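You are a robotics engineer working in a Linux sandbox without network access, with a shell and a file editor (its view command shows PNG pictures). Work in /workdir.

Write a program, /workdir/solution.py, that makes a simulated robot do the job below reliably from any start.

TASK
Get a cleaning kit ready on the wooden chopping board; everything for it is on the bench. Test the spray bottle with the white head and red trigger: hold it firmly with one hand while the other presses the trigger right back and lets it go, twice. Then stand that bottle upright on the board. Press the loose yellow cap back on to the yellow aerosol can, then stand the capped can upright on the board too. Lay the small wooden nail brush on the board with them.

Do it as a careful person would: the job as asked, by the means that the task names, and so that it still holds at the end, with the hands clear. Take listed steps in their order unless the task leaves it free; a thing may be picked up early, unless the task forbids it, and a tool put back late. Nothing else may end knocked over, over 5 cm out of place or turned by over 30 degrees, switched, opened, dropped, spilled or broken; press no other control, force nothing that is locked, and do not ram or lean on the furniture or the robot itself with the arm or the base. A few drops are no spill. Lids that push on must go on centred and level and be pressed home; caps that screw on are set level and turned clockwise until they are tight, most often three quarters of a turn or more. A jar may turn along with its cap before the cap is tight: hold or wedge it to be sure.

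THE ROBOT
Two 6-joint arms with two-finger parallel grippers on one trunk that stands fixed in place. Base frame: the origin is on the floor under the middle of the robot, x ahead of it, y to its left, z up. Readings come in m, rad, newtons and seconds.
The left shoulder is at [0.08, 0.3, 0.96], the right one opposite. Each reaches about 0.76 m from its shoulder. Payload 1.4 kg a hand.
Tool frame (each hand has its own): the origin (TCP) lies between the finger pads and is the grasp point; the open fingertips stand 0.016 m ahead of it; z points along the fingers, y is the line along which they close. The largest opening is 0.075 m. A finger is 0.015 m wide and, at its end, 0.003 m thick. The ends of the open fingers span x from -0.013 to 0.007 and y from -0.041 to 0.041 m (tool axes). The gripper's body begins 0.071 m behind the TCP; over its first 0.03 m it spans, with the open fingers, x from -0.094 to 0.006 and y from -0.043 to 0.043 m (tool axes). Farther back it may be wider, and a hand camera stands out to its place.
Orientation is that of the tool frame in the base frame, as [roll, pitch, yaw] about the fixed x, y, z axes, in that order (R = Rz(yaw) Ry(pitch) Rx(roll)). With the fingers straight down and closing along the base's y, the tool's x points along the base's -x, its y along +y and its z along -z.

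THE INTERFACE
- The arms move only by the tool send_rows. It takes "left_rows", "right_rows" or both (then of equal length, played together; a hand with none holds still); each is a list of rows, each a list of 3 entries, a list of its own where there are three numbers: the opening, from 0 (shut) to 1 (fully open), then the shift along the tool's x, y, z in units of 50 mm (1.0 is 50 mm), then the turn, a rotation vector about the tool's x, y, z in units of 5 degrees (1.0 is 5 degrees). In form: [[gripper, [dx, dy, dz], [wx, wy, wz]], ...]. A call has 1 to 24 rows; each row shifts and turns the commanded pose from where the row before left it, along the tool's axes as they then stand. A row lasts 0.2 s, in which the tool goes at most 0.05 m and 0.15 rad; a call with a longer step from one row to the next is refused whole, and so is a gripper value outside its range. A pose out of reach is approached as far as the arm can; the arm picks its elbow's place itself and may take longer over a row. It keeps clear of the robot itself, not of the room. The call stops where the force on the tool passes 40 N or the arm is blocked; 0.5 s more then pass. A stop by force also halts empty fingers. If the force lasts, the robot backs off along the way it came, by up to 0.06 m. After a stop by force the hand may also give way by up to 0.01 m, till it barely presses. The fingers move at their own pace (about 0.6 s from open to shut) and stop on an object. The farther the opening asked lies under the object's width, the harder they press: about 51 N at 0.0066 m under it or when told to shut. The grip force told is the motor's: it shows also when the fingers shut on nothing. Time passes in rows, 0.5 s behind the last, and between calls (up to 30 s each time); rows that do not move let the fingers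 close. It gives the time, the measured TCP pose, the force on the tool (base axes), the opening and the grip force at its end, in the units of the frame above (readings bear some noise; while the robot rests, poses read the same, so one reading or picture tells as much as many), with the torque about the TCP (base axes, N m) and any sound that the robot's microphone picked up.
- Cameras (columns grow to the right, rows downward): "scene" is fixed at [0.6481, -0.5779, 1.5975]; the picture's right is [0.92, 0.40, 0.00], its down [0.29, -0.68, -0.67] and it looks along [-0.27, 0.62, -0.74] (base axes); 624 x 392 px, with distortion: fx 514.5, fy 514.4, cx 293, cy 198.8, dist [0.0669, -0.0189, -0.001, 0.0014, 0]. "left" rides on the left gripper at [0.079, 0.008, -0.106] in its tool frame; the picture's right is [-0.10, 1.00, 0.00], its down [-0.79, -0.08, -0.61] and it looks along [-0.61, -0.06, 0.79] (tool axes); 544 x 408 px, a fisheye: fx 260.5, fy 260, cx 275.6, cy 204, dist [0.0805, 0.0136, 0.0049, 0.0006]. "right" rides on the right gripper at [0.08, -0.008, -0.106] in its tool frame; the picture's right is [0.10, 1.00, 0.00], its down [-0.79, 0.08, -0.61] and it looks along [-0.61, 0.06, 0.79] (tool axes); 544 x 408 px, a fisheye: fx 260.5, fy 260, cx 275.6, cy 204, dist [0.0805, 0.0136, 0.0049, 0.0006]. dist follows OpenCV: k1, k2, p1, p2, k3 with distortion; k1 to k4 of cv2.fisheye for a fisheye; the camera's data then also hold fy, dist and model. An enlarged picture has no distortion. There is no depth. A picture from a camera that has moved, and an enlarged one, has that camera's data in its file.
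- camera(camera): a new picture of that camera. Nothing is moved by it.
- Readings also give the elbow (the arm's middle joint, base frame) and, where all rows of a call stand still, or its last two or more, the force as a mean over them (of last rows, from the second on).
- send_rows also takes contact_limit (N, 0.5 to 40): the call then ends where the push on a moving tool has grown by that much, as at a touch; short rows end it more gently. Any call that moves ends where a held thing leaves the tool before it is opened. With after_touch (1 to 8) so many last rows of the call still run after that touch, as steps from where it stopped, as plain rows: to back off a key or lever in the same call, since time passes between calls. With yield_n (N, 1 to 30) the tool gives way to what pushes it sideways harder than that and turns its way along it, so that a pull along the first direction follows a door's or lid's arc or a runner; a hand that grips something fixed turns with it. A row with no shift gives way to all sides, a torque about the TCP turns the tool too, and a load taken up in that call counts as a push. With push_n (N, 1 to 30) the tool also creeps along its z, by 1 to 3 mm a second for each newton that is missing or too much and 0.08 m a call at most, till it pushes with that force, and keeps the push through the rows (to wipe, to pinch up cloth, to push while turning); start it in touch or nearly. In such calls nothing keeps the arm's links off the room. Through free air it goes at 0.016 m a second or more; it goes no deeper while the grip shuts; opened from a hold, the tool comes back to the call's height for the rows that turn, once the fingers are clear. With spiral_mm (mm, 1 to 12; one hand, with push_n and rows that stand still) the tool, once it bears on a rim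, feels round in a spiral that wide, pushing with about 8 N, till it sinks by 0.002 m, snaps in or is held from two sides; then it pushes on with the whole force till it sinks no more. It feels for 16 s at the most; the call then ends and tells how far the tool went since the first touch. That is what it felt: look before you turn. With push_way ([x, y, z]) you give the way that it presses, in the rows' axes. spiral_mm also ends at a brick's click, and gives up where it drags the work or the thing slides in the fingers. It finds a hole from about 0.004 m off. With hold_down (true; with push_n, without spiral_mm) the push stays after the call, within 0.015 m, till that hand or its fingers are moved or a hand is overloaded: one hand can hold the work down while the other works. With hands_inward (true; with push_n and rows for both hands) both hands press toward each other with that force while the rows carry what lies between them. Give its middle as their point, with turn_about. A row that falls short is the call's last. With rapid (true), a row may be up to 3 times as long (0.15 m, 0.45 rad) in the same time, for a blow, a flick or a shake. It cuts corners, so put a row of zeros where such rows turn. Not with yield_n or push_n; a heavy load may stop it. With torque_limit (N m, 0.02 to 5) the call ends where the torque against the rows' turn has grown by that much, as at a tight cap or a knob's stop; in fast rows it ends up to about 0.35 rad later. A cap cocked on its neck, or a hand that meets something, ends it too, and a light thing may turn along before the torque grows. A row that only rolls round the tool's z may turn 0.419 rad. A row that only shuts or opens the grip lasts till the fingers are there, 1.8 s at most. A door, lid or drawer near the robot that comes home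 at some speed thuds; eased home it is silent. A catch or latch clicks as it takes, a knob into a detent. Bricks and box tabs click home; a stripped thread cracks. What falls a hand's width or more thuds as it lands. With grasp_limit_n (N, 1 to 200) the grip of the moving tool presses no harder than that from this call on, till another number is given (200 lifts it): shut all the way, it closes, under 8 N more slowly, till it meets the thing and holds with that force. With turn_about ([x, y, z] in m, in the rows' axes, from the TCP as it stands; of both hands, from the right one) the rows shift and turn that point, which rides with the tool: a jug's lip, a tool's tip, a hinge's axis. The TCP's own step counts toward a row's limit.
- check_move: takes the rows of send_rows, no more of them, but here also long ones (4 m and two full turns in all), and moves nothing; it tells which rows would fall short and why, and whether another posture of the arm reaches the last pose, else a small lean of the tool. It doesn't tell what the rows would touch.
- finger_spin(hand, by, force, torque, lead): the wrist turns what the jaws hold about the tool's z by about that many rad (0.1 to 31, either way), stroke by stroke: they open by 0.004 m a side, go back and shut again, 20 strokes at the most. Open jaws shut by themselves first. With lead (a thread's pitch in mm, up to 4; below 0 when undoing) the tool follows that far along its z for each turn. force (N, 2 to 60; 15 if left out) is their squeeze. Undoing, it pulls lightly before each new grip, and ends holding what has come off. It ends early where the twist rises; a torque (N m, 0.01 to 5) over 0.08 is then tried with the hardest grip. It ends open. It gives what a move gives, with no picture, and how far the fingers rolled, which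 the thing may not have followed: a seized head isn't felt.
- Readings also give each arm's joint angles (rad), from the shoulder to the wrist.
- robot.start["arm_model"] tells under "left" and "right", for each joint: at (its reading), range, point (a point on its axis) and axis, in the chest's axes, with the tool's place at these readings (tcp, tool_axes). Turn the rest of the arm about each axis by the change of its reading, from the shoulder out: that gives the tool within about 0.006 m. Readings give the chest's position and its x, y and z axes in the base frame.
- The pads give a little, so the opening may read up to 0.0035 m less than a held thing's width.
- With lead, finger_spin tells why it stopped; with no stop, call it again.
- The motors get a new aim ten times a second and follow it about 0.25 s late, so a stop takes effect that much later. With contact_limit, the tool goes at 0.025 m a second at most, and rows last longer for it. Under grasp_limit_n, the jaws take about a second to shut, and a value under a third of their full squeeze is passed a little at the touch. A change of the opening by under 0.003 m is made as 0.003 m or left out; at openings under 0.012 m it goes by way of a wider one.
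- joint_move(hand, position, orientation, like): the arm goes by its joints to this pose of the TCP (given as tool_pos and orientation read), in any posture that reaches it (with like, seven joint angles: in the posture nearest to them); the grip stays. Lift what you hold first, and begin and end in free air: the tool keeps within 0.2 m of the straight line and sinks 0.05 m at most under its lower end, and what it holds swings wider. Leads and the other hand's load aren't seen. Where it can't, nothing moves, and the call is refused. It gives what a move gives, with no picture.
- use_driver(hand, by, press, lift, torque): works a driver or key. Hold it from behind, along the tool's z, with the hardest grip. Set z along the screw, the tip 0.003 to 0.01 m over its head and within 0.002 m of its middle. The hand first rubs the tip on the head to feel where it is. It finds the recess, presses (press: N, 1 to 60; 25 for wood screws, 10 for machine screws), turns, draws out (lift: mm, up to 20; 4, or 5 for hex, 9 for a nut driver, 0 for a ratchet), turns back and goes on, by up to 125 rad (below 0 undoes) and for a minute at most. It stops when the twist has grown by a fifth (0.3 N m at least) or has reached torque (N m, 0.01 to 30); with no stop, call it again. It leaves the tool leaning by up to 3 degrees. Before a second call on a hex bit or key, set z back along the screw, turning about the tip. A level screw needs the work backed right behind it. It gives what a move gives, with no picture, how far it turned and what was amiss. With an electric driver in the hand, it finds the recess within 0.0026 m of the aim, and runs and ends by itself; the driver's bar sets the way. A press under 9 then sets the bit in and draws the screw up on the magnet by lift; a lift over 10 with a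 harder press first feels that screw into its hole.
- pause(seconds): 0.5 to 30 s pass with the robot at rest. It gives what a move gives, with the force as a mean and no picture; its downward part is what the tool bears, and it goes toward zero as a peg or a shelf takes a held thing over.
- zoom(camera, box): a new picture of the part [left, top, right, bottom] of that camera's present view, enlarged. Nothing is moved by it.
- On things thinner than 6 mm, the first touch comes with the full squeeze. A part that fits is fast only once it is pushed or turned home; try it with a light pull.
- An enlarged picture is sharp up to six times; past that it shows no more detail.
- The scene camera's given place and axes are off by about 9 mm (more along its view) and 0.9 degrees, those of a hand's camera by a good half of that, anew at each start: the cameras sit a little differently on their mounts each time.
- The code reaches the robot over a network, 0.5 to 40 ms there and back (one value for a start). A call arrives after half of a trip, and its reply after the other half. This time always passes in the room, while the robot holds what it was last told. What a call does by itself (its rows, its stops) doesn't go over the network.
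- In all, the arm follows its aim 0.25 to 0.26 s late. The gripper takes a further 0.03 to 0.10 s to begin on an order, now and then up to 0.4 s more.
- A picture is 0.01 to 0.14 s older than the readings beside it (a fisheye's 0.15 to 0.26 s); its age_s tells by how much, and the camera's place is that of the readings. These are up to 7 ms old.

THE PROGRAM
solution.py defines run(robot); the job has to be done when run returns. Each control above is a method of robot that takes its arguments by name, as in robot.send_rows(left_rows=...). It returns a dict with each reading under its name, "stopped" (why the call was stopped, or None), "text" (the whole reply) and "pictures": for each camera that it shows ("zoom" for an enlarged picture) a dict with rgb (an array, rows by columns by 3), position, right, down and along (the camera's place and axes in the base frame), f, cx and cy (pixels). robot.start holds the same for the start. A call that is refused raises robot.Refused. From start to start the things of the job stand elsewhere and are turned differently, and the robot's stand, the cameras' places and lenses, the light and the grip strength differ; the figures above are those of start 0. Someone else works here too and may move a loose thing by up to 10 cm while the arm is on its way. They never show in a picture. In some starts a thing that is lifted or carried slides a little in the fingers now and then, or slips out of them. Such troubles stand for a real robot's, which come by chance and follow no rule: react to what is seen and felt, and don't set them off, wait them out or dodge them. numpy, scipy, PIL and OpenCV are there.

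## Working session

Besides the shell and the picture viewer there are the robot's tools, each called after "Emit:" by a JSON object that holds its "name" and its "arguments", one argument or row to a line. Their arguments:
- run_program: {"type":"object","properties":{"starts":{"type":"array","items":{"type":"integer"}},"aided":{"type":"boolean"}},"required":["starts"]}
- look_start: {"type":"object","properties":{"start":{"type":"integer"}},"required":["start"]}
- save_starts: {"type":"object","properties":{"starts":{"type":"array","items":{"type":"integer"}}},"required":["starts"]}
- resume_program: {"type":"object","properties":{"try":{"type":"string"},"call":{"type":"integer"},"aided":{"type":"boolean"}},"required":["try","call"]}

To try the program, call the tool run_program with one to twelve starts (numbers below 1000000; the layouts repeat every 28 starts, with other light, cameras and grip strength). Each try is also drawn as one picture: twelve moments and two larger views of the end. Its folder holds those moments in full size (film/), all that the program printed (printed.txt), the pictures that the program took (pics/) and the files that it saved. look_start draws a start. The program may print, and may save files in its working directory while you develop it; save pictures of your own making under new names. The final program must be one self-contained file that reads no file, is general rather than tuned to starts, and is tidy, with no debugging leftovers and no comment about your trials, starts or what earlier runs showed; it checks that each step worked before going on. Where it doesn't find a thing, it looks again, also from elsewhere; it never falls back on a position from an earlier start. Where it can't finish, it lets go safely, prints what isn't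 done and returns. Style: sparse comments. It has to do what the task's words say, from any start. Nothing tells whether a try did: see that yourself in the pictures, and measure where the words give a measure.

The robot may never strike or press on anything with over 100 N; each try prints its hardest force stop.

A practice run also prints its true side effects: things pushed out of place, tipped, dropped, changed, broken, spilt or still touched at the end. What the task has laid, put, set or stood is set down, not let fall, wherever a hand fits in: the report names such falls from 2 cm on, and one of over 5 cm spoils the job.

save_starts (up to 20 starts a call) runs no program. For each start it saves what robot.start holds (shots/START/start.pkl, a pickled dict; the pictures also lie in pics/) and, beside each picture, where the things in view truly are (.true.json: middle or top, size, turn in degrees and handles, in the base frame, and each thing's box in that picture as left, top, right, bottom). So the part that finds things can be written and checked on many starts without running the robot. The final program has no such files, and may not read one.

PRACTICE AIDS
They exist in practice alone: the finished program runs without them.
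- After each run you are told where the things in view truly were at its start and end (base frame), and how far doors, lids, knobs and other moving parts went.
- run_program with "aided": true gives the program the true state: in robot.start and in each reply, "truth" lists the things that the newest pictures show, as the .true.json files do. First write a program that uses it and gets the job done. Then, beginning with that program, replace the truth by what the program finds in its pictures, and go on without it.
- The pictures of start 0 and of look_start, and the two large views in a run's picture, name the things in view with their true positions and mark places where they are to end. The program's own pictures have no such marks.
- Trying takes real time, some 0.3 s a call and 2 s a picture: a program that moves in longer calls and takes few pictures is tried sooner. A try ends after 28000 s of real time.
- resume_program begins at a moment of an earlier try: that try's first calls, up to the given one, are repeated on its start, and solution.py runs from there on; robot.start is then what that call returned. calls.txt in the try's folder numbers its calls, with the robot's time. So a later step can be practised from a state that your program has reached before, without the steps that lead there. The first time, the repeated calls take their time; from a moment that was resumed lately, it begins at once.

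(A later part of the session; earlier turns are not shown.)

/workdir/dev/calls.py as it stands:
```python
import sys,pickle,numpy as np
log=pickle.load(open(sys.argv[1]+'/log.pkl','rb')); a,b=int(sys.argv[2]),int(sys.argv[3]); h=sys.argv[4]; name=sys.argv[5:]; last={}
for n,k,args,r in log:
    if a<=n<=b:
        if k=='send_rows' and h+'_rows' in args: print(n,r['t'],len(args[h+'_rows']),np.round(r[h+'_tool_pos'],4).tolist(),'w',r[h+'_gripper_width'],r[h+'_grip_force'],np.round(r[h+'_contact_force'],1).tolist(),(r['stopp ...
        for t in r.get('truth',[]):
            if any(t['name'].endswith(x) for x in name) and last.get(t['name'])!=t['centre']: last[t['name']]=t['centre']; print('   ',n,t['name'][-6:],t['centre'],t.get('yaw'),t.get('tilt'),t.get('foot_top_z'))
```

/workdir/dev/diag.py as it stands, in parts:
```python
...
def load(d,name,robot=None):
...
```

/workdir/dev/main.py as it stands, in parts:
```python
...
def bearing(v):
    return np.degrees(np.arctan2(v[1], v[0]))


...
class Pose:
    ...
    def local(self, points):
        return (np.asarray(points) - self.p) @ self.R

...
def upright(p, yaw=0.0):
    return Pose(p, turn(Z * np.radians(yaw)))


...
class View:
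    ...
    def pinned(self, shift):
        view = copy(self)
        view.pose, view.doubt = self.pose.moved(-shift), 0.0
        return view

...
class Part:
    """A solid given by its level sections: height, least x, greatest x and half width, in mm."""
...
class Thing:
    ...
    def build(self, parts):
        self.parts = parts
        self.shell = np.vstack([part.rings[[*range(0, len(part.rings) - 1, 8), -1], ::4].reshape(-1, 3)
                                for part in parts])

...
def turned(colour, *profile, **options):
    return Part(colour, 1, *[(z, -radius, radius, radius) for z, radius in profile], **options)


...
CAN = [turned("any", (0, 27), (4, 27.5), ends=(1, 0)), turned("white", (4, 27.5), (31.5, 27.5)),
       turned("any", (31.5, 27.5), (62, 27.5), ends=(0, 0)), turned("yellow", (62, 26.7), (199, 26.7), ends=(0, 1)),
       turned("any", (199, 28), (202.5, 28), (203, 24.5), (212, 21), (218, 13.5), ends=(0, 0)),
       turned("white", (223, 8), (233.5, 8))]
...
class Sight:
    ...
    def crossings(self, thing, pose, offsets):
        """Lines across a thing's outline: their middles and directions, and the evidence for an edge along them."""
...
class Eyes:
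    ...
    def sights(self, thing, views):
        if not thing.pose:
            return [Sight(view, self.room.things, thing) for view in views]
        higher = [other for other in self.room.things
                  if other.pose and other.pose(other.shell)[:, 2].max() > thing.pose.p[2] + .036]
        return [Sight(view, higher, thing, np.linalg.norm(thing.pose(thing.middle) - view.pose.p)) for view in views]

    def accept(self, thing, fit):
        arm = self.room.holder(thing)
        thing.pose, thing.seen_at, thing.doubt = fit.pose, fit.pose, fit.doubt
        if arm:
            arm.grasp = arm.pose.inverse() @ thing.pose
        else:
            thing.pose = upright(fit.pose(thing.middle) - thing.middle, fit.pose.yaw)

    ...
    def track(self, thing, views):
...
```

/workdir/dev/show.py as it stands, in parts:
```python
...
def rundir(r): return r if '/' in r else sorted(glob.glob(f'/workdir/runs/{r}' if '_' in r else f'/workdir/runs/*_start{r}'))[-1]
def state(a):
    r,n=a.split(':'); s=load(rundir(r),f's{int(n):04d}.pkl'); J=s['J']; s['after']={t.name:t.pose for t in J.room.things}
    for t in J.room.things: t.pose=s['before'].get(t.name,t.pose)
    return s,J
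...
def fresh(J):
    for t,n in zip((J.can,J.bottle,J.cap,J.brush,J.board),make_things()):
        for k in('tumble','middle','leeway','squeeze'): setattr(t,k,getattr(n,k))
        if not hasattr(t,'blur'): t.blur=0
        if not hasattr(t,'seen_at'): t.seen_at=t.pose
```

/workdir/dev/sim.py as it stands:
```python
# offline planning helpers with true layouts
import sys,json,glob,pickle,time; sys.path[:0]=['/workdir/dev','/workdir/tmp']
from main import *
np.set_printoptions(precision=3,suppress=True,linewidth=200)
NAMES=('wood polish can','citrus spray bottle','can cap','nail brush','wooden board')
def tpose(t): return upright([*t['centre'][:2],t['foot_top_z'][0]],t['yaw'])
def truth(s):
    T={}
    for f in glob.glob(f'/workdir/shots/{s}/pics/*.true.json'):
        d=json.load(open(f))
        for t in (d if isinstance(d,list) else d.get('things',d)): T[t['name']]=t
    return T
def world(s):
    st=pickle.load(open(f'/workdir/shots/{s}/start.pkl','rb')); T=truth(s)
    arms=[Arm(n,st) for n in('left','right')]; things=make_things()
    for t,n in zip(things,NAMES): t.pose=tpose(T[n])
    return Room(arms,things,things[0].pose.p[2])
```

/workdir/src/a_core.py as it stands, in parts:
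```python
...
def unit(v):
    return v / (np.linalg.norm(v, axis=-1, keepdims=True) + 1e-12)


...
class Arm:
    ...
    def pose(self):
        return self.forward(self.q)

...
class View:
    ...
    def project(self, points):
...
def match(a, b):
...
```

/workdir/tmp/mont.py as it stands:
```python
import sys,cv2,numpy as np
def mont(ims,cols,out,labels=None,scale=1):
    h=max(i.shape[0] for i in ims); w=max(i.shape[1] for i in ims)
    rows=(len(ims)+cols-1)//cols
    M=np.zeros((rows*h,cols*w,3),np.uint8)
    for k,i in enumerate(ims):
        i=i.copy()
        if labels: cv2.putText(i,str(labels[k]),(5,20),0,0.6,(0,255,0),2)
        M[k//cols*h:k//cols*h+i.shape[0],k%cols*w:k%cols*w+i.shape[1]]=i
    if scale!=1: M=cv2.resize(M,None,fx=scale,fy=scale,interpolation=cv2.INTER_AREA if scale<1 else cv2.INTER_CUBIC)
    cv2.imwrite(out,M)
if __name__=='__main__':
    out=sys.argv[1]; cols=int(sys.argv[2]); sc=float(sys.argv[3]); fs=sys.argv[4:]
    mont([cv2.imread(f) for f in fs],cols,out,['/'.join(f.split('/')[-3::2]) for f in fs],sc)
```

```bash
cd /workdir && cat > dev/capend.py <<'E'
import sys,pickle,numpy as np
for d in sys.argv[1:]:
    try: log=pickle.load(open(d+'/log.pkl','rb'))
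    except Exception: continue
    T={}; s=None; out=''
    off=lambda:(1e3*(np.array(T['can cap']['centre'])-T['wood polish can']['centre'])).round().astype(int).tolist()
    hist=[]
    for n,k,a,r in log:
        for t in r.get('truth',[]): T[t['name']]=t
        if 'can cap' in T and 'wood polish can' in T: hist.append((k,a,off(),T['can cap'].get('tilt')))
        if 'snap' in r['text']:
            i=len(hist)-1; rows=len(a['right_rows']); c=0
            if rows==6: i-=1
            while hist[i][0]=='send_rows' and len(hist[i][1].get('right_rows',[]))==2: i-=1; c+=1
            out=f'{2+3*c} N rows {rows} before {hist[i][2]} t{hist[i][3]} at {hist[-1][2]}'
    if out: print(d[5:],out,'end',hist[-1][2],'t',hist[-1][3])
E
dev/py dev/capend.py runs/02[1-3]* runs/026* runs/031* runs/049*
```

```text
021_start70 17 N rows 2 before [-2, -1, 114] t0 at [0, 0, 114] end [0, 0, 114] t 0
021_start71 14 N rows 2 before [1, 0, 116] t0 at [0, 0, 114] end [0, 0, 114] t 0
021_start72 2 N rows 4 before [0, 0, 114] t0 at [0, 0, 114] end [0, 0, 114] t 0
021_start74 32 N rows 2 before [-2, -1, 114] t0 at [-2, -1, 114] end [0, -2, 114] t 0
021_start75 14 N rows 2 before [0, 0, 115] t0 at [0, 0, 114] end [0, 0, 114] t 0
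021_start77 14 N rows 2 before [0, 0, 115] t0 at [0, 1, 114] end [0, 0, 114] t 0
021_start78 14 N rows 2 before [1, 0, 115] t0 at [0, 0, 114] end [0, 0, 114] t 0
021_start79 17 N rows 2 before [0, -2, 114] t0 at [-1, 0, 114] end [0, 0, 114] t 0
021_start80 17 N rows 2 before [0, 0, 115] t0 at [0, 0, 114] end [0, 0, 114] t 0
022_start101 14 N rows 2 before [0, 0, 115] t0 at [0, 0, 114] end [0, 0, 114] t 0
022_start109 14 N rows 2 before [-1, 0, 115] t0 at [-1, 0, 114] end [0, 0, 114] t 0
022_start85 17 N rows 2 before [0, 0, 116] t0 at [0, 0, 114] end [0, 0, 114] t 0
022_start86 14 N rows 2 before [0, 1, 115] t0 at [0, 0, 114] end [0, 0, 114] t 0
023_start102 14 N rows 2 before [0, -1, 115] t0 at [0, 0, 114] end [0, 0, 114] t 0
023_start104 14 N rows 2 before [0, 0, 116] t0 at [0, 0, 114] end [0, 0, 114] t 0
023_start82 14 N rows 2 before [0, 0, 115] t0 at [0, 0, 114] end [0, 0, 114] t 0
023_start84 14 N rows 2 before [0, 0, 115] t0 at [0, 0, 114] end [0, 0, 114] t 0
023_start87 14 N rows 2 before [0, 0, 116] t0 at [0, 0, 114] end [0, 0, 114] t 0
023_start88 17 N rows 2 before [0, 0, 115] t0 at [0, 0, 114] end [0, 0, 114] t 0
023_start89 14 N rows 2 before [-1, 1, 115] t0 at [0, 0, 114] end [0, 0, 114] t 0
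023_start90 14 N rows 2 before [0, 0, 115] t0 at [0, 0, 114] end [0, 0, 114] t 0
023_start91 14 N rows 2 before [-1, 0, 115] t0 at [0, 0, 114] end [0, 0, 114] t 0
023_start92 14 N rows 2 before [1, 0, 116] t0 at [0, 0, 114] end [0, 0, 114] t 0
026_start118 17 N rows 2 before [0, 0, 115] t0 at [0, 0, 114] end [0, 0, 114] t 0
026_start120 14 N rows 2 before [0, 0, 115] t0 at [0, 0, 114] end [0, 0, 114] t 0
026_start121 14 N rows 2 before [0, 0, 115] t0 at [0, 0, 114] end [0, 0, 114] t 0
031_start129 14 N rows 2 before [0, 0, 115] t0 at [0, 0, 114] end [0, 0, 114] t 0
031_start130 17 N rows 2 before [0, 1, 115] t0 at [0, 0, 114] end [0, 0, 114] t 0
031_start131 17 N rows 2 before [0, 0, 115] t0 at [0, 0, 114] end [0, 0, 114] t 0
031_start132 17 N rows 2 before [1, 0, 116] t0 at [0, 0, 114] end [0, 0, 114] t 0
031_start133 14 N rows 2 before [0, 0, 115] t0 at [0, 0, 114] end [0, 0, 114] t 0
031_start134 17 N rows 2 before [0, 1, 115] t0 at [0, 0, 114] end [0, 0, 114] t 0
031_start136 14 N rows 2 before [0, 0, 115] t0 at [0, 0, 114] end [0, 0, 114] t 0
031_start137 14 N rows 2 before [-1, 1, 116] t0 at [-1, 0, 114] end [0, 0, 114] t 0
031_start138 17 N rows 2 before [0, 0, 115] t0 at [0, 0, 114] end [0, 0, 114] t 0
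031_start139 14 N rows 2 before [0, 0, 115] t0 at [0, 0, 114] end [0, 0, 114] t 0
031_start140 14 N rows 2 before [0, -1, 116] t0 at [0, 0, 114] end [0, 0, 114] t 0
049_start141 14 N rows 2 before [1, 0, 115] t0 at [0, 0, 114] end [0, 0, 114] t 0
049_start142 17 N rows 2 before [1, 0, 115] t0 at [0, 0, 114] end [0, 0, 114] t 0
049_start143 29 N rows 6 before [-2, -2, 115] t0 at [-2, -1, 113] end [-2, -2, 113] t 1
049_start144 17 N rows 2 before [0, 0, 115] t0 at [0, 0, 114] end [0, 0, 114] t 0
049_start145 14 N rows 2 before [-1, 0, 115] t0 at [0, 0, 114] end [0, 0, 114] t 0
049_start146 17 N rows 2 before [0, 0, 115] t0 at [0, 0, 114] end [0, 0, 114] t 0
049_start147 14 N rows 2 before [0, 1, 116] t0 at [0, 0, 114] end [0, 0, 114] t 0
049_start148 17 N rows 2 before [0, 0, 116] t0 at [0, 0, 114] end [0, 0, 114] t 0
049_start149 17 N rows 2 before [-1, 0, 115] t0 at [0, 0, 114] end [0, 0, 114] t 0
049_start150 14 N rows 2 before [0, 0, 116] t0 at [0, 0, 114] end [0, 0, 114] t 0
049_start151 14 N rows 2 before [0, 0, 115] t0 at [0, 0, 114] end [0, 0, 114] t 0
049_start152 17 N rows 2 before [0, 1, 116] t0 at [0, 0, 114] end [0, 0, 114] t 0
```

```bash
cd /workdir && ls runs/049_start143/ | grep "^v" | tr '\n' ' ' | cut -c1-2500
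```

```text
v002_left.png v003_right.png v005_left.png v006_right.png v008_left.png v009_right.png v011_left.png v012_right.png v014_left.png v015_right.png v017_left.png v018_right.png v020_left.png v021_right.png v023_left.png v024_right.png v026_left.png v027_right.png v029_left.png v030_right.png v032_left.png v033_right.png v036_left.png v037_right.png v039_left.png v040_right.png v041_zoom.png v046_right.png v052_left.png v053_right.png v054_zoom.png v061_left.png v062_right.png v063_zoom.png v070_left.png v071_right.png v072_zoom.png v078_left.png v079_right.png v080_zoom.png v088_left.png v089_right.png v090_zoom.png v093_left.png v094_right.png v096_left.png v097_right.png v098_zoom.png v101_right.png v106_left.png v107_right.png v108_zoom.png v114_left.png v115_right.png v116_zoom.png v122_left.png v123_right.png v124_zoom.png v125_zoom.png v131_left.png v132_right.png v133_zoom.png v135_left.png v136_right.png v138_left.png v150_left.png v151_right.png v152_zoom.png v163_left.png v164_right.png v165_zoom.png v173_left.png v174_right.png v175_zoom.png v178_left.png v179_right.png v181_left.png v182_right.png v184_left.png v185_right.png v186_zoom.png v187_zoom.png v189_right.png v190_zoom.png v194_left.png v195_right.png v196_zoom.png v197_zoom.png v200_left.png v201_right.png v202_zoom.png v203_zoom.png v205_left.png v206_right.png v207_zoom.png v208_zoom.png v211_left.png v212_right.png v213_zoom.png v214_zoom.png v216_left.png v217_right.png v218_zoom.png v219_zoom.png v223_left.png v224_right.png v225_zoom.png v226_zoom.png v246_left.png v247_right.png v248_zoom.png v250_right.png v256_left.png v257_right.png v258_zoom.png v260_left.png v261_right.png v262_zoom.png v269_left.png v270_right.png v271_zoom.png v278_left.png v279_right.png v280_zoom.png v287_left.png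 v288_right.png v289_zoom.png v295_left.png v296_right.png v297_zoom.png v305_left.png v306_right.png v307_zoom.png v310_left.png v311_right.png v313_left.png v314_right.png v315_zoom.png v316_zoom.png v319_left.png v320_zoom.png v324_left.png v325_right.png v326_zoom.png v327_zoom.png v329_left.png v330_right.png v331_zoom.png v332_zoom.png v334_left.png v335_right.png v336_zoom.png v337_zoom.png v344_left.png v345_right.png v346_zoom.png v347_zoom.png v350_left.png v351_right.png v352_zoom.png v353_zoom.png 
```

```bash
cd /workdir && cat > tmp/aside.py <<'E'
import sys,re,glob; sys.path.insert(0,'/workdir/dev')
import diag,numpy as np,pickle
for d in sorted(glob.glob('runs/031*')+glob.glob('runs/049*')+glob.glob('runs/026*')):
    ns=[int(l.split()[0]) for l in open(d+'/out.txt') if re.match(r'  \d+ seat_cap<',l)]
    o=[]
    for n in ns[1:]:
        try: s=diag.load(d,f's{n:04d}.pkl')
        except Exception as e: o.append('?'); continue
        J=s['J']; T=s['T']
        e=(J.cap.pose.p-J.can.pose([0,0,.204]))*1e3
        t=(1e3*(np.array(T['can cap']['centre'])-T['wood polish can']['centre'])).round().astype(int)
        o.append(f"{e[0]:.1f},{e[1]:.1f},{e[2]:.1f}/{t[0]},{t[1]},{t[2]-114}")
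    diag.LAND.clear()
    print(d[5:],' | '.join(o))
E
dev/py tmp/aside.py; dev/py dev/calls.py runs/049_start143 208 222 right "polish can" "can cap" | cut -c1-150
```

```text
026_start118 -0.3,-0.8,15.1/-2,0,16 | -0.8,-2.9,1.5/-2,-2,3 | 0.7,0.3,1.1/-1,0,3 | 1.0,0.3,-0.1/0,0,1
026_start120 0.2,-1.4,15.3/-2,-1,16 | 1.0,-0.3,0.4/-1,-1,3 | 1.1,-0.0,-0.2/0,0,1
026_start121 0.1,-0.4,15.2/-1,-1,16 | 1.0,0.1,1.0/0,0,3 | 0.9,0.2,-0.2/-1,0,1
031_start129 -0.1,0.2,16.3/-1,1,17 | 0.7,0.1,0.2/-1,0,2 | 1.3,-0.2,-0.2/0,0,1
031_start130 -3.7,-0.7,14.3/-4,-1,15 | 0.9,0.5,-0.3/0,1,2 | 1.2,-0.2,-0.4/0,0,1
031_start131 -0.1,-1.6,15.2/-2,-2,15 | 0.0,-0.0,-0.1/0,0,1 | 0.8,-0.2,-0.1/0,0,1
031_start132 0.3,-0.6,15.8/-2,-1,15 | -0.1,0.0,-0.7/0,0,2 | 0.6,0.3,-1.5/0,0,2
031_start133 0.1,-0.4,13.6/-1,0,14 | 1.0,-0.5,1.6/-1,0,3 | 1.3,0.1,-0.1/0,0,1
031_start134 -0.4,-0.1,14.3/-1,-1,15 | 0.5,-0.3,0.1/0,0,2 | 1.0,0.0,-0.3/1,0,1
031_start135 
031_start136 0.0,-0.9,15.9/-2,-1,17 | 0.7,-0.1,0.0/0,0,2 | 1.2,0.2,-0.1/1,0,1
031_start137 -0.8,-1.4,16.4/-1,-1,18 | -1.3,-1.3,0.4/-1,-1,3 | 0.3,-0.4,0.7/-1,0,3 | 0.5,-0.1,-0.3/0,0,2
031_start138 -0.5,-0.7,15.3/-1,-1,17 | -0.2,-0.9,1.5/-1,-1,4 | 1.1,0.2,-0.2/0,1,1
031_start139 0.4,-0.1,15.2/-1,0,16 | -0.1,-0.2,0.0/-1,0,1 | 0.3,0.1,-0.8/0,0,1
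031_start140 -0.3,-1.6,15.2/-2,-1,15 | 0.9,0.8,-0.0/-1,0,3 | 1.4,0.3,-0.3/0,0,2
049_start141 -0.4,-1.1,14.7/-1,-1,16 | 0.3,0.1,0.1/0,0,2 | 1.2,0.2,-0.2/1,0,1
049_start142 -0.4,-0.6,16.7/-1,-1,16 | 0.6,-0.1,-0.1/0,-1,2 | 0.9,-0.1,-0.4/0,0,1
049_start143 0.5,-0.9,13.3/-1,-1,14 | -0.1,-1.5,0.3/-1,-2,2 | -0.8,-1.6,-0.2/-2,-2,1
049_start144 -1.5,-0.7,16.4/-3,-1,17 | -1.3,-0.4,-0.1/-2,0,1 | 0.0,0.5,-1.6/0,0,1
049_start145 -0.4,-0.6,14.5/-1,-1,15 | -1.6,-0.5,-0.1/-2,0,1 | 0.7,-0.0,-0.3/0,0,1
049_start146 -0.9,-1.0,14.0/-2,-1,15 | 1.0,-0.1,-0.2/0,0,2 | 1.1,-0.4,-0.2/0,0,1
049_start147 -0.7,-0.4,14.2/-1,0,15 | -0.3,-0.9,1.9/-1,-1,4 | 0.4,0.2,-0.1/0,0,2
049_start148 0.1,-2.3,10.8/-2,-3,12 | 1.3,-0.1,0.4/-1,0,3 | 1.3,0.3,-0.3/0,0,2
049_start149 -0.0,-1.1,14.5/-1,-1,15 | 0.6,0.6,0.4/-1,1,2 | 1.6,0.1,0.3/0,0,1
049_start150 -0.7,-0.1,15.8/-1,-1,15 | -0.5,0.4,0.4/-1,0,2 | 1.1,0.0,0.1/0,0,2
049_start151 -1.1,-0.2,15.0/-2,0,16 | 0.9,-0.3,-0.1/-1,0,2 | 1.8,0.1,-0.3/0,0,1
049_start152 0.3,0.3,15.2/-1,0,16 | 0.1,0.8,-0.1/-1,1,2 | 1.1,0.4,-0.0/0,1,2
    208 sh can [0.551, -0.342, 0.967] 112.0 0 [0.857, 1.076]
    208 an cap [0.551, -0.341, 1.131] -98.0 0 [1.111, 1.151]
209 194.1 6 [0.5522, -0.3437, 1.1194] w 0.0563 11.5 [5.2, 0.0, 3.2] 
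    209 an cap [0.549, -0.343, 1.11] -98.0 1 [1.09, 1.13]
210 195.6 5 [0.5532, -0.3436, 1.1049] w 0.0563 11.4 [2.4, 0.2, 0.3] 
    210 an cap [0.55, -0.343, 1.095] -98.0 1 [1.075, 1.116]
215 197.8 6 [0.5528, -0.3426, 1.0925] w 0.0563 11.7 [4.8, -0.5, 2.7] 
    215 an cap [0.55, -0.344, 1.083] -98.0 1 [1.062, 1.103]
220 199.3 3 [0.5525, -0.3423, 1.0919] w 0.0563 11.6 [-1.0, 0.2, -1.0] 
    220 an cap [0.549, -0.344, 1.082] -98.0 1 [1.062, 1.103]
221 200.8 4 [0.5529, -0.3427, 1.0923] w 0.075 0.1 [-1.5, 1.1, -1.2] 
222 203.0 8 [0.4961, -0.3377, 1.1468] w 0.075 0.1 [-2.5, -0.5, -5.2] 
```

```bash
cd /workdir && cat dev/show.py; ls dev; du -sh runs; df -h . | tail -1
```

```text
# show.py thing size run:n ...   draws the fit (green) and the expectation (red) on the pictures of a look
from diag import *
from mont import mont
from pd import draw
np.set_printoptions(precision=3,suppress=True,linewidth=200)
from sim import tpose
def get(J,name): return next(t for t in (J.can,J.bottle,J.cap,J.brush,J.board) if name in t.name)
def rundir(r): return r if '/' in r else sorted(glob.glob(f'/workdir/runs/{r}' if '_' in r else f'/workdir/runs/*_start{r}'))[-1]
def state(a):
    r,n=a.split(':'); s=load(rundir(r),f's{int(n):04d}.pkl'); J=s['J']; s['after']={t.name:t.pose for t in J.room.things}
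    for t in J.room.things: t.pose=s['before'].get(t.name,t.pose)
    return s,J
if __name__=='__main__':
    ims=[];L=[]; size=int(sys.argv[2])
    for a in sys.argv[3:]:
        s,J=state(a); t=get(J,sys.argv[1]); vs=s['close'] if t.name in s['targets'] else s['views']
        f=J.eyes.track(t,vs)
        for g in J.eyes.sights(t,vs): ims.append(draw(g,t,f.pose,size,border=40,more=[t.pose])); L.append(f'{a} {f.support:.2f}')
    mont(ims,min(len(ims),1700//size),'tmp/m0.png',L)
def fresh(J):
    for t,n in zip((J.can,J.bottle,J.cap,J.brush,J.board),make_things()):
        for k in('tumble','middle','leeway','squeeze'): setattr(t,k,getattr(n,k))
        if not hasattr(t,'blur'): t.blur=0
        if not hasattr(t,'seen_at'): t.seen_at=t.pose
__pycache__
ba.py
build.sh
calls.py
capend.py
capstat.py
data.py
diag.py
ed.py
evalcap.py
evalsurvey.py
evaltrack.py
evaltrack2.py
exp.py
fade.py
fake.py
fk
harness.py
holdtest.py
lib.py
loop.py
lost.py
lost2.py
main.py
pd.py
py
search.py
shape.py
show.py
sim.py
slips.py
sol_diag.py
sol_stub.py
stub.py
track.py
trig.py
two
viz.py
zs.py
17G	runs
/dev/vda        252G   19G   63G  24% /
```

```bash
cd /workdir && cat > dev/capbias.py <<'E'
import re
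from show import *
import main
S_=[]
for d in sorted(glob.glob('/workdir/runs/031*')+glob.glob('/workdir/runs/049*')+glob.glob('/workdir/runs/026*')+glob.glob('/workdir/runs/023*')):
    ns=[int(l.split()[0]) for l in open(d+'/out.txt') if re.match(r'  \d+ seat_cap<',l)]
    if len(ns)>3:
        for kind,n in (('above',ns[1]),('held',ns[-2]),('free',ns[-1])): S_.append((kind,f'{d}:{n}'))
def can(r): return [turned("any", (0, 27), (4, 27.5), ends=(1, 0)), turned("white", (4, 27.5), (31.5, 27.5)),
       turned("any", (31.5, 27.5), (62, 27.5), ends=(0, 0)), turned("yellow", (62, r), (199, r), ends=(0, 1))]+main.CAN[4:]
V=eval(sys.argv[1]); R={}
import diag
for kind,a in S_:
    try: s,J=state(a)
    except Exception as e: continue
    diag.LAND.clear(); fresh(J); T=s['T']; true=np.array(T['can cap']['centre'])-T['wood polish can']['centre']
    p0=J.can.pose,J.cap.pose
    for v in V:
        J.can.build(can(v[0])); J.cap.build([turned("yellow", (1, v[1]), (39.5, v[1]-.2))]); J.can.pose,J.cap.pose=p0
        f=J.eyes.track(J.can,s['close']); J.eyes.accept(J.can,f); g=J.eyes.track(J.cap,[c.pinned(h) for c,h in zip(s['close'],f.shifts)])
        e=(g.pose(.02*Z)-J.can.pose(.1093*Z)-true)*1e3
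        R.setdefault((v,kind),[]).append(np.r_[upright([0,0,0],bearing(J.can.pose.p-J.right.base.p)).local(e),f.support,g.support,bearing(J.can.pose.p-J.right.base.p)])
for k,e in R.items(): e=np.array(e); print(k,len(e),'mean',e.mean(0).round(2),'sd',e.std(0).round(2))
E
time dev/py dev/capbias.py "[(26.7,27.5),(27,27.5),(26.7,27.25)]"
```

```text
((26.7, 27.5), 'above') 36 mean [  1.12   0.35   0.02   0.6    0.87 -11.61] sd [0.58 0.54 0.65 0.06 0.03 7.85]
((27, 27.5), 'above') 36 mean [  0.91   0.37  -0.04   0.63   0.86 -11.61] sd [0.58 0.55 0.66 0.07 0.04 7.85]
((26.7, 27.25), 'above') 36 mean [  0.95   0.36   0.02   0.6    0.87 -11.61] sd [0.59 0.55 0.66 0.06 0.03 7.85]
((26.7, 27.5), 'held') 36 mean [  0.99   0.19  -1.27   0.58   0.87 -11.65] sd [0.65 0.44 0.51 0.08 0.01 7.86]
((27, 27.5), 'held') 36 mean [  0.86   0.25  -1.09   0.6    0.87 -11.65] sd [0.64 0.44 0.51 0.08 0.01 7.87]
((26.7, 27.25), 'held') 36 mean [  0.79   0.22  -1.27   0.58   0.87 -11.65] sd [0.74 0.43 0.52 0.08 0.02 7.86]
((26.7, 27.5), 'free') 36 mean [  0.96   0.21  -0.85   0.78   0.89 -11.65] sd [0.49 0.39 0.6  0.05 0.02 7.87]
((27, 27.5), 'free') 36 mean [  0.83   0.26  -0.78   0.82   0.89 -11.65] sd [0.54 0.39 0.61 0.03 0.02 7.87]
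((26.7, 27.25), 'free') 36 mean [  0.82   0.24  -0.81   0.78   0.9  -11.65] sd [0.55 0.41 0.62 0.04 0.02 7.87]
real	0m32.881s
user	0m31.474s
sys	0m1.189s
```

```bash
cd /workdir && dev/py dev/capbias.py "[(27.2,27.25),(27.5,27.5),(27.5,27.25),(27.5,27),(27.2,27)]"; dev/py dev/show.py cap 420 049_start143:226 049_start143:219; cp tmp/m0.png tmp/m1.png
```

```text
((27.2, 27.25), 'above') 36 mean [  0.6    0.39   0.05   0.63   0.86 -11.61] sd [0.62 0.57 0.69 0.08 0.04 7.85]
((27.5, 27.5), 'above') 36 mean [  0.56   0.38   0.18   0.63   0.84 -11.61] sd [0.65 0.56 0.69 0.08 0.06 7.84]
((27.5, 27.25), 'above') 36 mean [  0.37   0.38   0.16   0.63   0.84 -11.61] sd [0.7  0.57 0.67 0.08 0.06 7.84]
((27.5, 27), 'above') 36 mean [  0.13   0.4    0.2    0.63   0.84 -11.61] sd [0.78 0.59 0.71 0.08 0.07 7.84]
((27.2, 27), 'above') 36 mean [  0.4    0.4    0.07   0.63   0.86 -11.61] sd [0.65 0.58 0.69 0.08 0.05 7.85]
((27.2, 27.25), 'held') 36 mean [  0.56   0.3   -0.97   0.6    0.87 -11.66] sd [0.7  0.43 0.52 0.07 0.02 7.87]
((27.5, 27.5), 'held') 36 mean [  0.6    0.3   -0.81   0.62   0.87 -11.66] sd [0.66 0.44 0.52 0.07 0.02 7.87]
((27.5, 27.25), 'held') 36 mean [  0.41   0.32  -0.81   0.61   0.87 -11.66] sd [0.68 0.43 0.5  0.06 0.01 7.87]
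((27.5, 27), 'held') 36 mean [  0.17   0.33  -0.81   0.61   0.87 -11.66] sd [0.7  0.43 0.5  0.06 0.02 7.87]
((27.2, 27), 'held') 36 mean [  0.34   0.3   -0.96   0.6    0.87 -11.66] sd [0.71 0.43 0.52 0.07 0.02 7.87]
((27.2, 27.25), 'free') 36 mean [  0.65   0.29  -0.62   0.82   0.89 -11.66] sd [0.6  0.41 0.64 0.02 0.03 7.87]
((27.5, 27.5), 'free') 36 mean [  0.68   0.3   -0.52   0.83   0.88 -11.66] sd [0.59 0.39 0.62 0.02 0.04 7.87]
((27.5, 27.25), 'free') 36 mean [  0.55   0.31  -0.47   0.82   0.87 -11.66] sd [0.69 0.4  0.66 0.02 0.07 7.87]
((27.5, 27), 'free') 36 mean [  0.34   0.32  -0.47   0.81   0.86 -11.66] sd [0.86 0.4  0.73 0.02 0.1  7.87]
((27.2, 27), 'free') 36 mean [  0.53   0.3   -0.55   0.8    0.89 -11.66] sd [0.68 0.4  0.64 0.03 0.05 7.87]
```

View /workdir/tmp/m1.png

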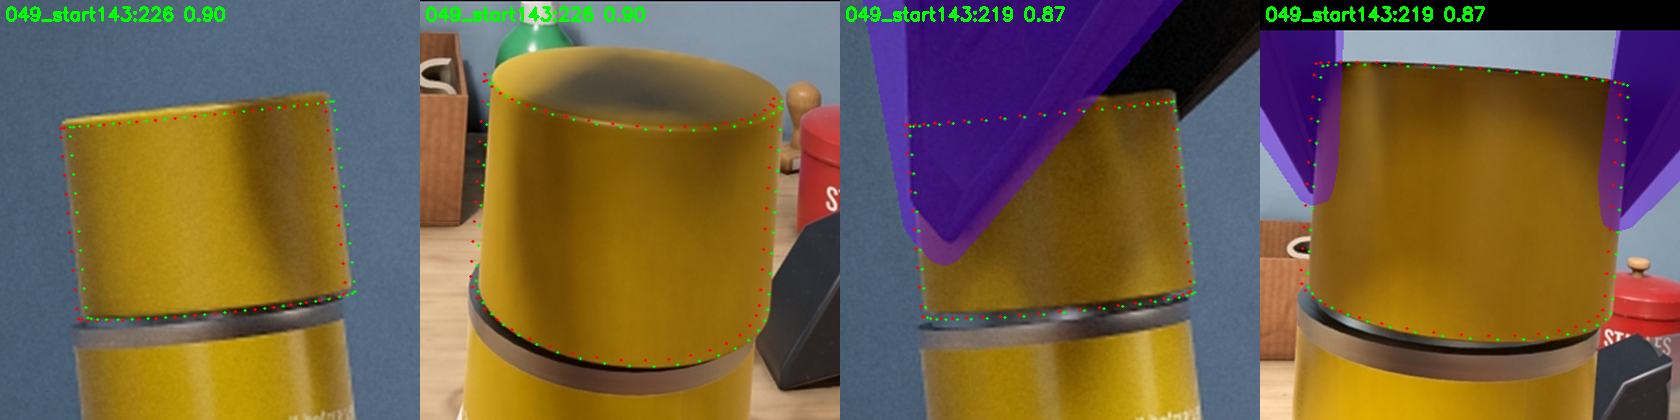

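```bash
cd /workdir && cat > dev/capbias2.py <<'E'
import re
from show import *
import main,diag
S_=[]
for d in sorted(glob.glob('/workdir/runs/031*')+glob.glob('/workdir/runs/049*')+glob.glob('/workdir/runs/026*')+glob.glob('/workdir/runs/023*')):
    ns=[int(l.split()[0]) for l in open(d+'/out.txt') if re.match(r'  \d+ seat_cap<',l)]
    if len(ns)>3 and 'start143' not in d: S_.append(f'{d}:{ns[-1]}')
R={}; offs=np.linspace(-.004,.004,41)
for a in S_:
    s,J=state(a); diag.LAND.clear(); fresh(J)
    f=J.eyes.track(J.can,s['close']); J.eyes.accept(J.can,f); J.cap.pose=J.can.pose@Pose(.2045*Z)
    vs=[c.pinned(h) for c,h in zip(s['close'],f.shifts)]
    for t in (J.can,J.cap):
        for g in J.eyes.sights(t,vs):
            p,n,e=g.crossings(t,t.pose,offs); z=J.can.pose.local(p)[:,2]*1e3; side=n@g.view.pose.R[:,0]
            for key,m in {'L':(side<-.9)&(abs(n[:,2])<.1),'R':(side>.9)&(abs(n[:,2])<.1)}.items():
                m=m&((z<197) if t is J.can else True)
                if m.sum(): R.setdefault((g.view.arm.name,t.name,key),[]).append(e[m].mean(0))
            for zz in ((199,202.5) if t is J.can else (205.5,244)):
                for up in (1,-1):
                    m=(abs(z-zz)<.2)&(abs(side)<.6)&(up*(n@-g.view.pose.R[:,1])>0)
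                    if m.sum(): R.setdefault((g.view.arm.name,t.name,zz,up),[]).append(e[m].mean(0))
for k,e in sorted(R.items(),key=str):
    e=np.array(e); w=np.exp(1.5*e); c=(w*offs).sum(1)/w.sum(1)*1e3; pk=offs[e.argmax(1)]*1e3
    print(k,len(e),'peak',np.median(pk).round(2),pk.std().round(2),'centroid',c.mean().round(2),' '.join(f'{v:.1f}' for v in e.mean(0)[::3]))
E
dev/py dev/capbias2.py
```

```text
('left', 'can', 'L') 35 peak 0.4 0.27 centroid -0.06 -0.2 -0.2 -0.1 0.0 0.3 0.6 1.2 1.7 1.5 0.5 -0.7 -1.4 -1.6 -1.6
('left', 'can', 'R') 35 peak 0.4 0.21 centroid -0.06 -0.3 -0.3 -0.3 -0.2 0.2 0.7 1.2 1.6 1.4 0.6 -0.3 -1.2 -1.6 -1.6
('left', 'can', 199, 1) 35 peak 0.0 0.13 centroid -0.47 0.8 0.1 -0.2 -0.4 -0.3 0.3 1.0 1.3 0.9 -0.0 -0.8 -0.8 -0.8 -0.8
('left', 'can', 202.5, -1) 35 peak -4.0 1.94 centroid -0.41 0.6 0.2 -0.2 -0.3 -0.1 0.2 -0.0 0.2 0.2 0.1 -0.2 -0.2 -0.1 -0.2
('left', 'can', 202.5, 1) 35 peak 3.4 0.14 centroid 0.54 0.0 0.0 0.0 0.0 0.0 0.4 0.2 -0.4 -0.6 -0.7 -0.4 0.2 0.7 0.6
('left', 'cap', 'L') 35 peak -1.6 0.38 centroid -1.56 -0.2 0.2 0.9 2.0 2.5 2.1 0.9 -0.3 -1.1 -1.4 -1.4 -1.4 -1.4 -1.4
('left', 'cap', 'R') 35 peak 1.0 0.45 centroid 0.67 -0.9 -0.8 -0.7 -0.5 -0.3 0.1 0.6 1.5 2.0 1.6 0.5 -0.5 -1.4 -1.6
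('left', 'cap', 205.5, 1) 35 peak 0.8 0.18 centroid 0.87 -1.1 -1.1 -1.1 -1.1 -1.1 -0.6 0.4 1.5 2.4 1.7 0.7 0.2 -0.4 -0.6
('left', 'cap', 244, 1) 35 peak -0.6 0.21 centroid -0.46 -1.0 -0.9 -0.9 -0.2 0.9 1.6 1.6 1.3 0.5 -0.2 -0.6 -0.8 -0.8 -0.8
('right', 'can', 'L') 35 peak 0.6 0.25 centroid -0.04 -0.1 0.0 -0.0 -0.0 0.1 0.4 0.7 1.5 1.6 -0.0 -1.0 -1.1 -1.0 -1.0
('right', 'can', 'R') 35 peak 0.4 0.2 centroid 0.03 -0.0 0.0 0.1 0.0 0.2 0.3 0.9 2.1 1.8 -0.3 -1.2 -1.3 -1.3 -1.3
('right', 'can', 199, 1) 35 peak 0.4 0.65 centroid -0.73 0.4 0.8 0.9 -0.1 -0.6 -0.4 0.5 1.3 0.8 -0.6 -0.8 -0.8 -0.7 -0.7
('right', 'can', 202.5, 1) 35 peak -0.6 1.28 centroid 0.17 0.0 0.0 0.0 0.2 0.4 0.7 0.1 -0.8 -0.5 0.1 0.8 0.6 -0.5 -1.0
('right', 'cap', 'L') 35 peak -0.4 0.37 centroid -0.31 -0.8 -0.7 -0.4 -0.2 0.2 1.3 2.5 1.6 -0.1 -0.7 -0.8 -0.8 -0.8 -0.8
('right', 'cap', 'R') 35 peak 0.0 0.34 centroid -0.12 -0.6 -0.6 -0.4 -0.2 0.1 0.7 2.1 2.3 0.4 -0.7 -0.8 -0.8 -0.8 -0.9
('right', 'cap', 205.5, 1) 35 peak 0.4 0.91 centroid 0.57 -1.0 -1.0 -1.0 -1.0 -0.9 -0.5 0.8 2.3 1.8 0.7 0.7 -0.4 -0.5 -0.4
('right', 'cap', 244, 1) 35 peak -0.8 0.91 centroid -0.28 -0.3 -0.3 -0.2 -0.0 0.3 0.7 0.6 0.5 0.1 -0.2 -0.3 -0.4 -0.3 -0.4
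```

```bash
cd /workdir && cat > dev/capbias.py <<'E'
import re
from show import *
import main,diag
S_=[]
for d in sorted(sum((glob.glob(f'/workdir/runs/{k}*') for k in ('031','049','026','023','022')),[])):
    ns=[int(l.split()[0]) for l in open(d+'/out.txt') if re.match(r'  \d+ seat_cap<',l)]
    if len(ns)>3:
        for kind,n in (('held',ns[-2]),('free',ns[-1])): S_.append((kind,f'{d}:{n}'))
def can(r): return main.CAN[:3]+[turned("yellow", (62, r), (199, r), ends=(0, 1))]+main.CAN[4:]
V=eval(sys.argv[1]); R={}
for kind,a in S_:
    try: s,J=state(a)
    except Exception as e: continue
    diag.LAND.clear(); fresh(J); T=s['T']; true=np.array(T['can cap']['centre'])-T['wood polish can']['centre']
    p0=J.can.pose,J.cap.pose
    for v in V:
        r,x=v[1:]
        J.can.build(can(v[0])); J.cap.build([Part("yellow",1,(1,x-r,x+r,r),(39.5,x-r+.2,x+r-.2,r-.2))]); J.can.pose,J.cap.pose=p0
        f=J.eyes.track(J.can,s['close']); J.eyes.accept(J.can,f); g=J.eyes.track(J.cap,[c.pinned(h) for c,h in zip(s['close'],f.shifts)])
        e=(g.pose(.02*Z)-J.can.pose(.1093*Z)-true)*1e3
        R.setdefault((v,kind),[]).append(np.r_[e,f.support,g.support,T['can cap']['yaw'],g.pose.yaw,T['wood polish can']['yaw']])
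for k,e in R.items():
    e=np.array(e); z=e[:,0]+1j*e[:,1]; A=np.exp(1j*np.radians(e[:,[5,7]])); c=np.linalg.lstsq(A,z,rcond=None)[0]; B=np.c_[A,np.ones(len(A))]
    print(k,len(e),'mean',e.mean(0)[:7].round(2),'sd',e.std(0)[:7].round(2),'cap,can',c.round(2),np.abs(z-A@c).std().round(2),np.linalg.lstsq(B,z,rcond=None)[0].round(2))
E
dev/py dev/capbias.py "[(26.7,27.5,0),(27.1,27.4,0),(27.1,27.4,.8),(27,27.4,.9)]"
```

```text
((26.7, 27.5, 0), 'held') 40 mean [   1.06   -0.01   -1.28    0.58    0.87 -103.82  -19.28] sd [ 0.64  0.44  0.49  0.08  0.01 42.25  9.23] cap,can [-0.39+0.9j   0.02+0.01j] 0.45 [-0.19-0.17j  0.04+0.03j  1.16-0.23j]
((27.1, 27.4, 0), 'held') 40 mean [   0.83    0.13   -1.04    0.59    0.87 -103.82  -19.27] sd [ 0.62  0.43  0.5   0.08  0.01 42.25  9.23] cap,can [-0.42+0.65j  0.02+0.02j] 0.4 [-0.07-0.25j  0.03+0.03j  1.04-0.01j]
((27.1, 27.4, 0.8), 'held') 40 mean [   0.06    0.4    -1.07    0.58    0.87 -103.82  -19.27] sd [ 0.7   0.47  0.52  0.08  0.02 42.25  9.23] cap,can [-0.38-0.14j -0.  +0.03j] 0.42 [-0.03-0.4j   0.  +0.03j  0.4 +0.24j]
((27, 27.4, 0.9), 'held') 40 mean [   0.01    0.4    -1.14    0.57    0.87 -103.82  -19.27] sd [ 0.7   0.47  0.51  0.08  0.02 42.25  9.23] cap,can [-0.37-0.18j -0.  +0.03j] 0.42 [-0.07-0.41j  0.  +0.04j  0.34+0.21j]
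((26.7, 27.5, 0), 'free') 40 mean [   1.04   -0.02   -0.85    0.77    0.89 -103.6   -19.24] sd [ 0.49  0.36  0.58  0.05  0.02 42.46  9.24] cap,can [-0.37+0.9j   0.03-0.06j] 0.37 [-0.28-0.21j  0.06-0.04j  1.14-0.35j]
((27.1, 27.4, 0), 'free') 40 mean [   0.86    0.09   -0.7     0.82    0.89 -103.6   -19.26] sd [ 0.56  0.37  0.6   0.03  0.03 42.46  9.25] cap,can [-0.39+0.7j   0.05-0.07j] 0.37 [-0.2 -0.26j  0.06-0.06j  1.03-0.19j]
((27.1, 27.4, 0.8), 'free') 40 mean [   0.09    0.37   -0.75    0.8     0.9  -103.6   -19.25] sd [ 0.53  0.41  0.58  0.03  0.03 42.46  9.25] cap,can [-0.37-0.09j  0.01-0.03j] 0.32 [-0.22-0.41j  0.02-0.03j  0.38+0.03j]
((27, 27.4, 0.9), 'free') 40 mean [  -0.      0.39   -0.85    0.79    0.9  -103.6   -19.24] sd [ 0.52  0.41  0.6   0.04  0.02 42.46  9.24] cap,can [-0.36-0.19j  0.02-0.03j] 0.31 [-0.22-0.44j  0.03-0.03j  0.31+0.04j]
```

```bash
cd /workdir && cat >> dev/capbias.py <<'E'
    print(e[np.abs(e[:,5]+108)>25].round(1))
E
dev/py dev/capbias.py "[(27.1,27.4,0)]"; dev/py -c "
from sim import *
print([truth(k)['can cap']['yaw'] for k in range(28)])"
```

```text
((27.1, 27.4, 0), 'held') 40 mean [   0.83    0.13   -1.04    0.59    0.87 -103.82  -19.27] sd [ 0.62  0.43  0.5   0.08  0.01 42.25  9.23] cap,can [-0.42+0.65j  0.02+0.02j] 0.4 [-0.07-0.25j  0.03+0.03j  1.04-0.01j]
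[[   1.8    0.9   -1.6    0.7    0.9 -136.   -57.4  -71. ]
 [   1.2   -0.2   -1.2    0.5    0.9  -45.   -16.2 -101. ]
 [   0.6    0.    -1.     0.5    0.9 -149.   -19.3  132. ]
 [   1.3   -0.3   -0.9    0.5    0.9  142.   -14.6   92. ]
 [   0.8    0.3   -1.7    0.6    0.9  -81.     6.  -148. ]]
((27.1, 27.4, 0), 'free') 40 mean [   0.86    0.09   -0.7     0.82    0.89 -103.6   -19.26] sd [ 0.56  0.37  0.6   0.03  0.03 42.46  9.25] cap,can [-0.39+0.7j   0.05-0.07j] 0.37 [-0.2 -0.26j  0.06-0.06j  1.03-0.19j]
[[   1.2    0.    -0.5    0.8    0.9 -137.   -57.5  -71. ]
 [   1.1   -0.    -0.4    0.7    0.9  -45.   -16.3 -101. ]
 [   1.4   -0.    -1.1    0.8    0.9 -150.   -19.7  132. ]
 [   1.5   -0.6   -0.6    0.8    0.8  143.   -14.4   92. ]
 [   1.    -0.7   -0.2    0.9    0.9  -80.     6.1 -148. ]]
[-95.0, -87.0, -97.0, -85.0, -90.0, -85.0, -93.0, -90.0, -89.0, -86.0, -94.0, -94.0, -88.0, -87.0, -89.0, -93.0, -89.0, -87.0, -91.0, -88.0, -94.0, -85.0, -93.0, -89.0, -87.0, -96.0, -84.0, -94.0]
```

```bash
cd /workdir && cat > tmp/v.py <<'E'
import re
from show import *
ims=[];L=[]
for k in (141,147,151,152):
    d=rundir(f'049_start{k}')
    n=[int(l.split()[0]) for l in open(d+'/out.txt') if re.match(r'  \d+ seat_cap<',l)][-1]
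    s,J=state(f'{d}:{n}'); v=s['close'][0]
    f=J.eyes.track(J.can,s['close']); J.eyes.accept(J.can,f); v=v.pinned(f.shifts[0])
    side=unit(np.cross(Z,J.can.pose.p-v.pose.p))
    u,z=np.meshgrid(np.linspace(-.035,.035,421),np.linspace(.25,.12,781))
    P=J.can.pose.p+u[...,None]*side+z[...,None]*Z
    im=cv2.remap(v.rgb,np.float32(v.project(P)),None,cv2.INTER_CUBIC)
    im[::6,[210-165,210+165]]=(255,0,0); ims.append(im); L.append(f'{k}'); print(side,v.centre,v.f,v.size)
mont(ims,4,'tmp/m2.png',L)
E
dev/py tmp/v.py
```

```text
[ 0.958  0.286 -0.   ] [490.3 726.1] [2029.4 2029.4] [544 544]
[ 0.951  0.309 -0.   ] [457.8 720.9] [2029.4 2029.4] [544 544]
[ 0.983  0.182 -0.   ] [734.  759.1] [2029.4 2029.4] [544 544]
[ 0.971  0.239 -0.   ] [615.9 740.5] [2029.4 2029.4] [544 544]
```

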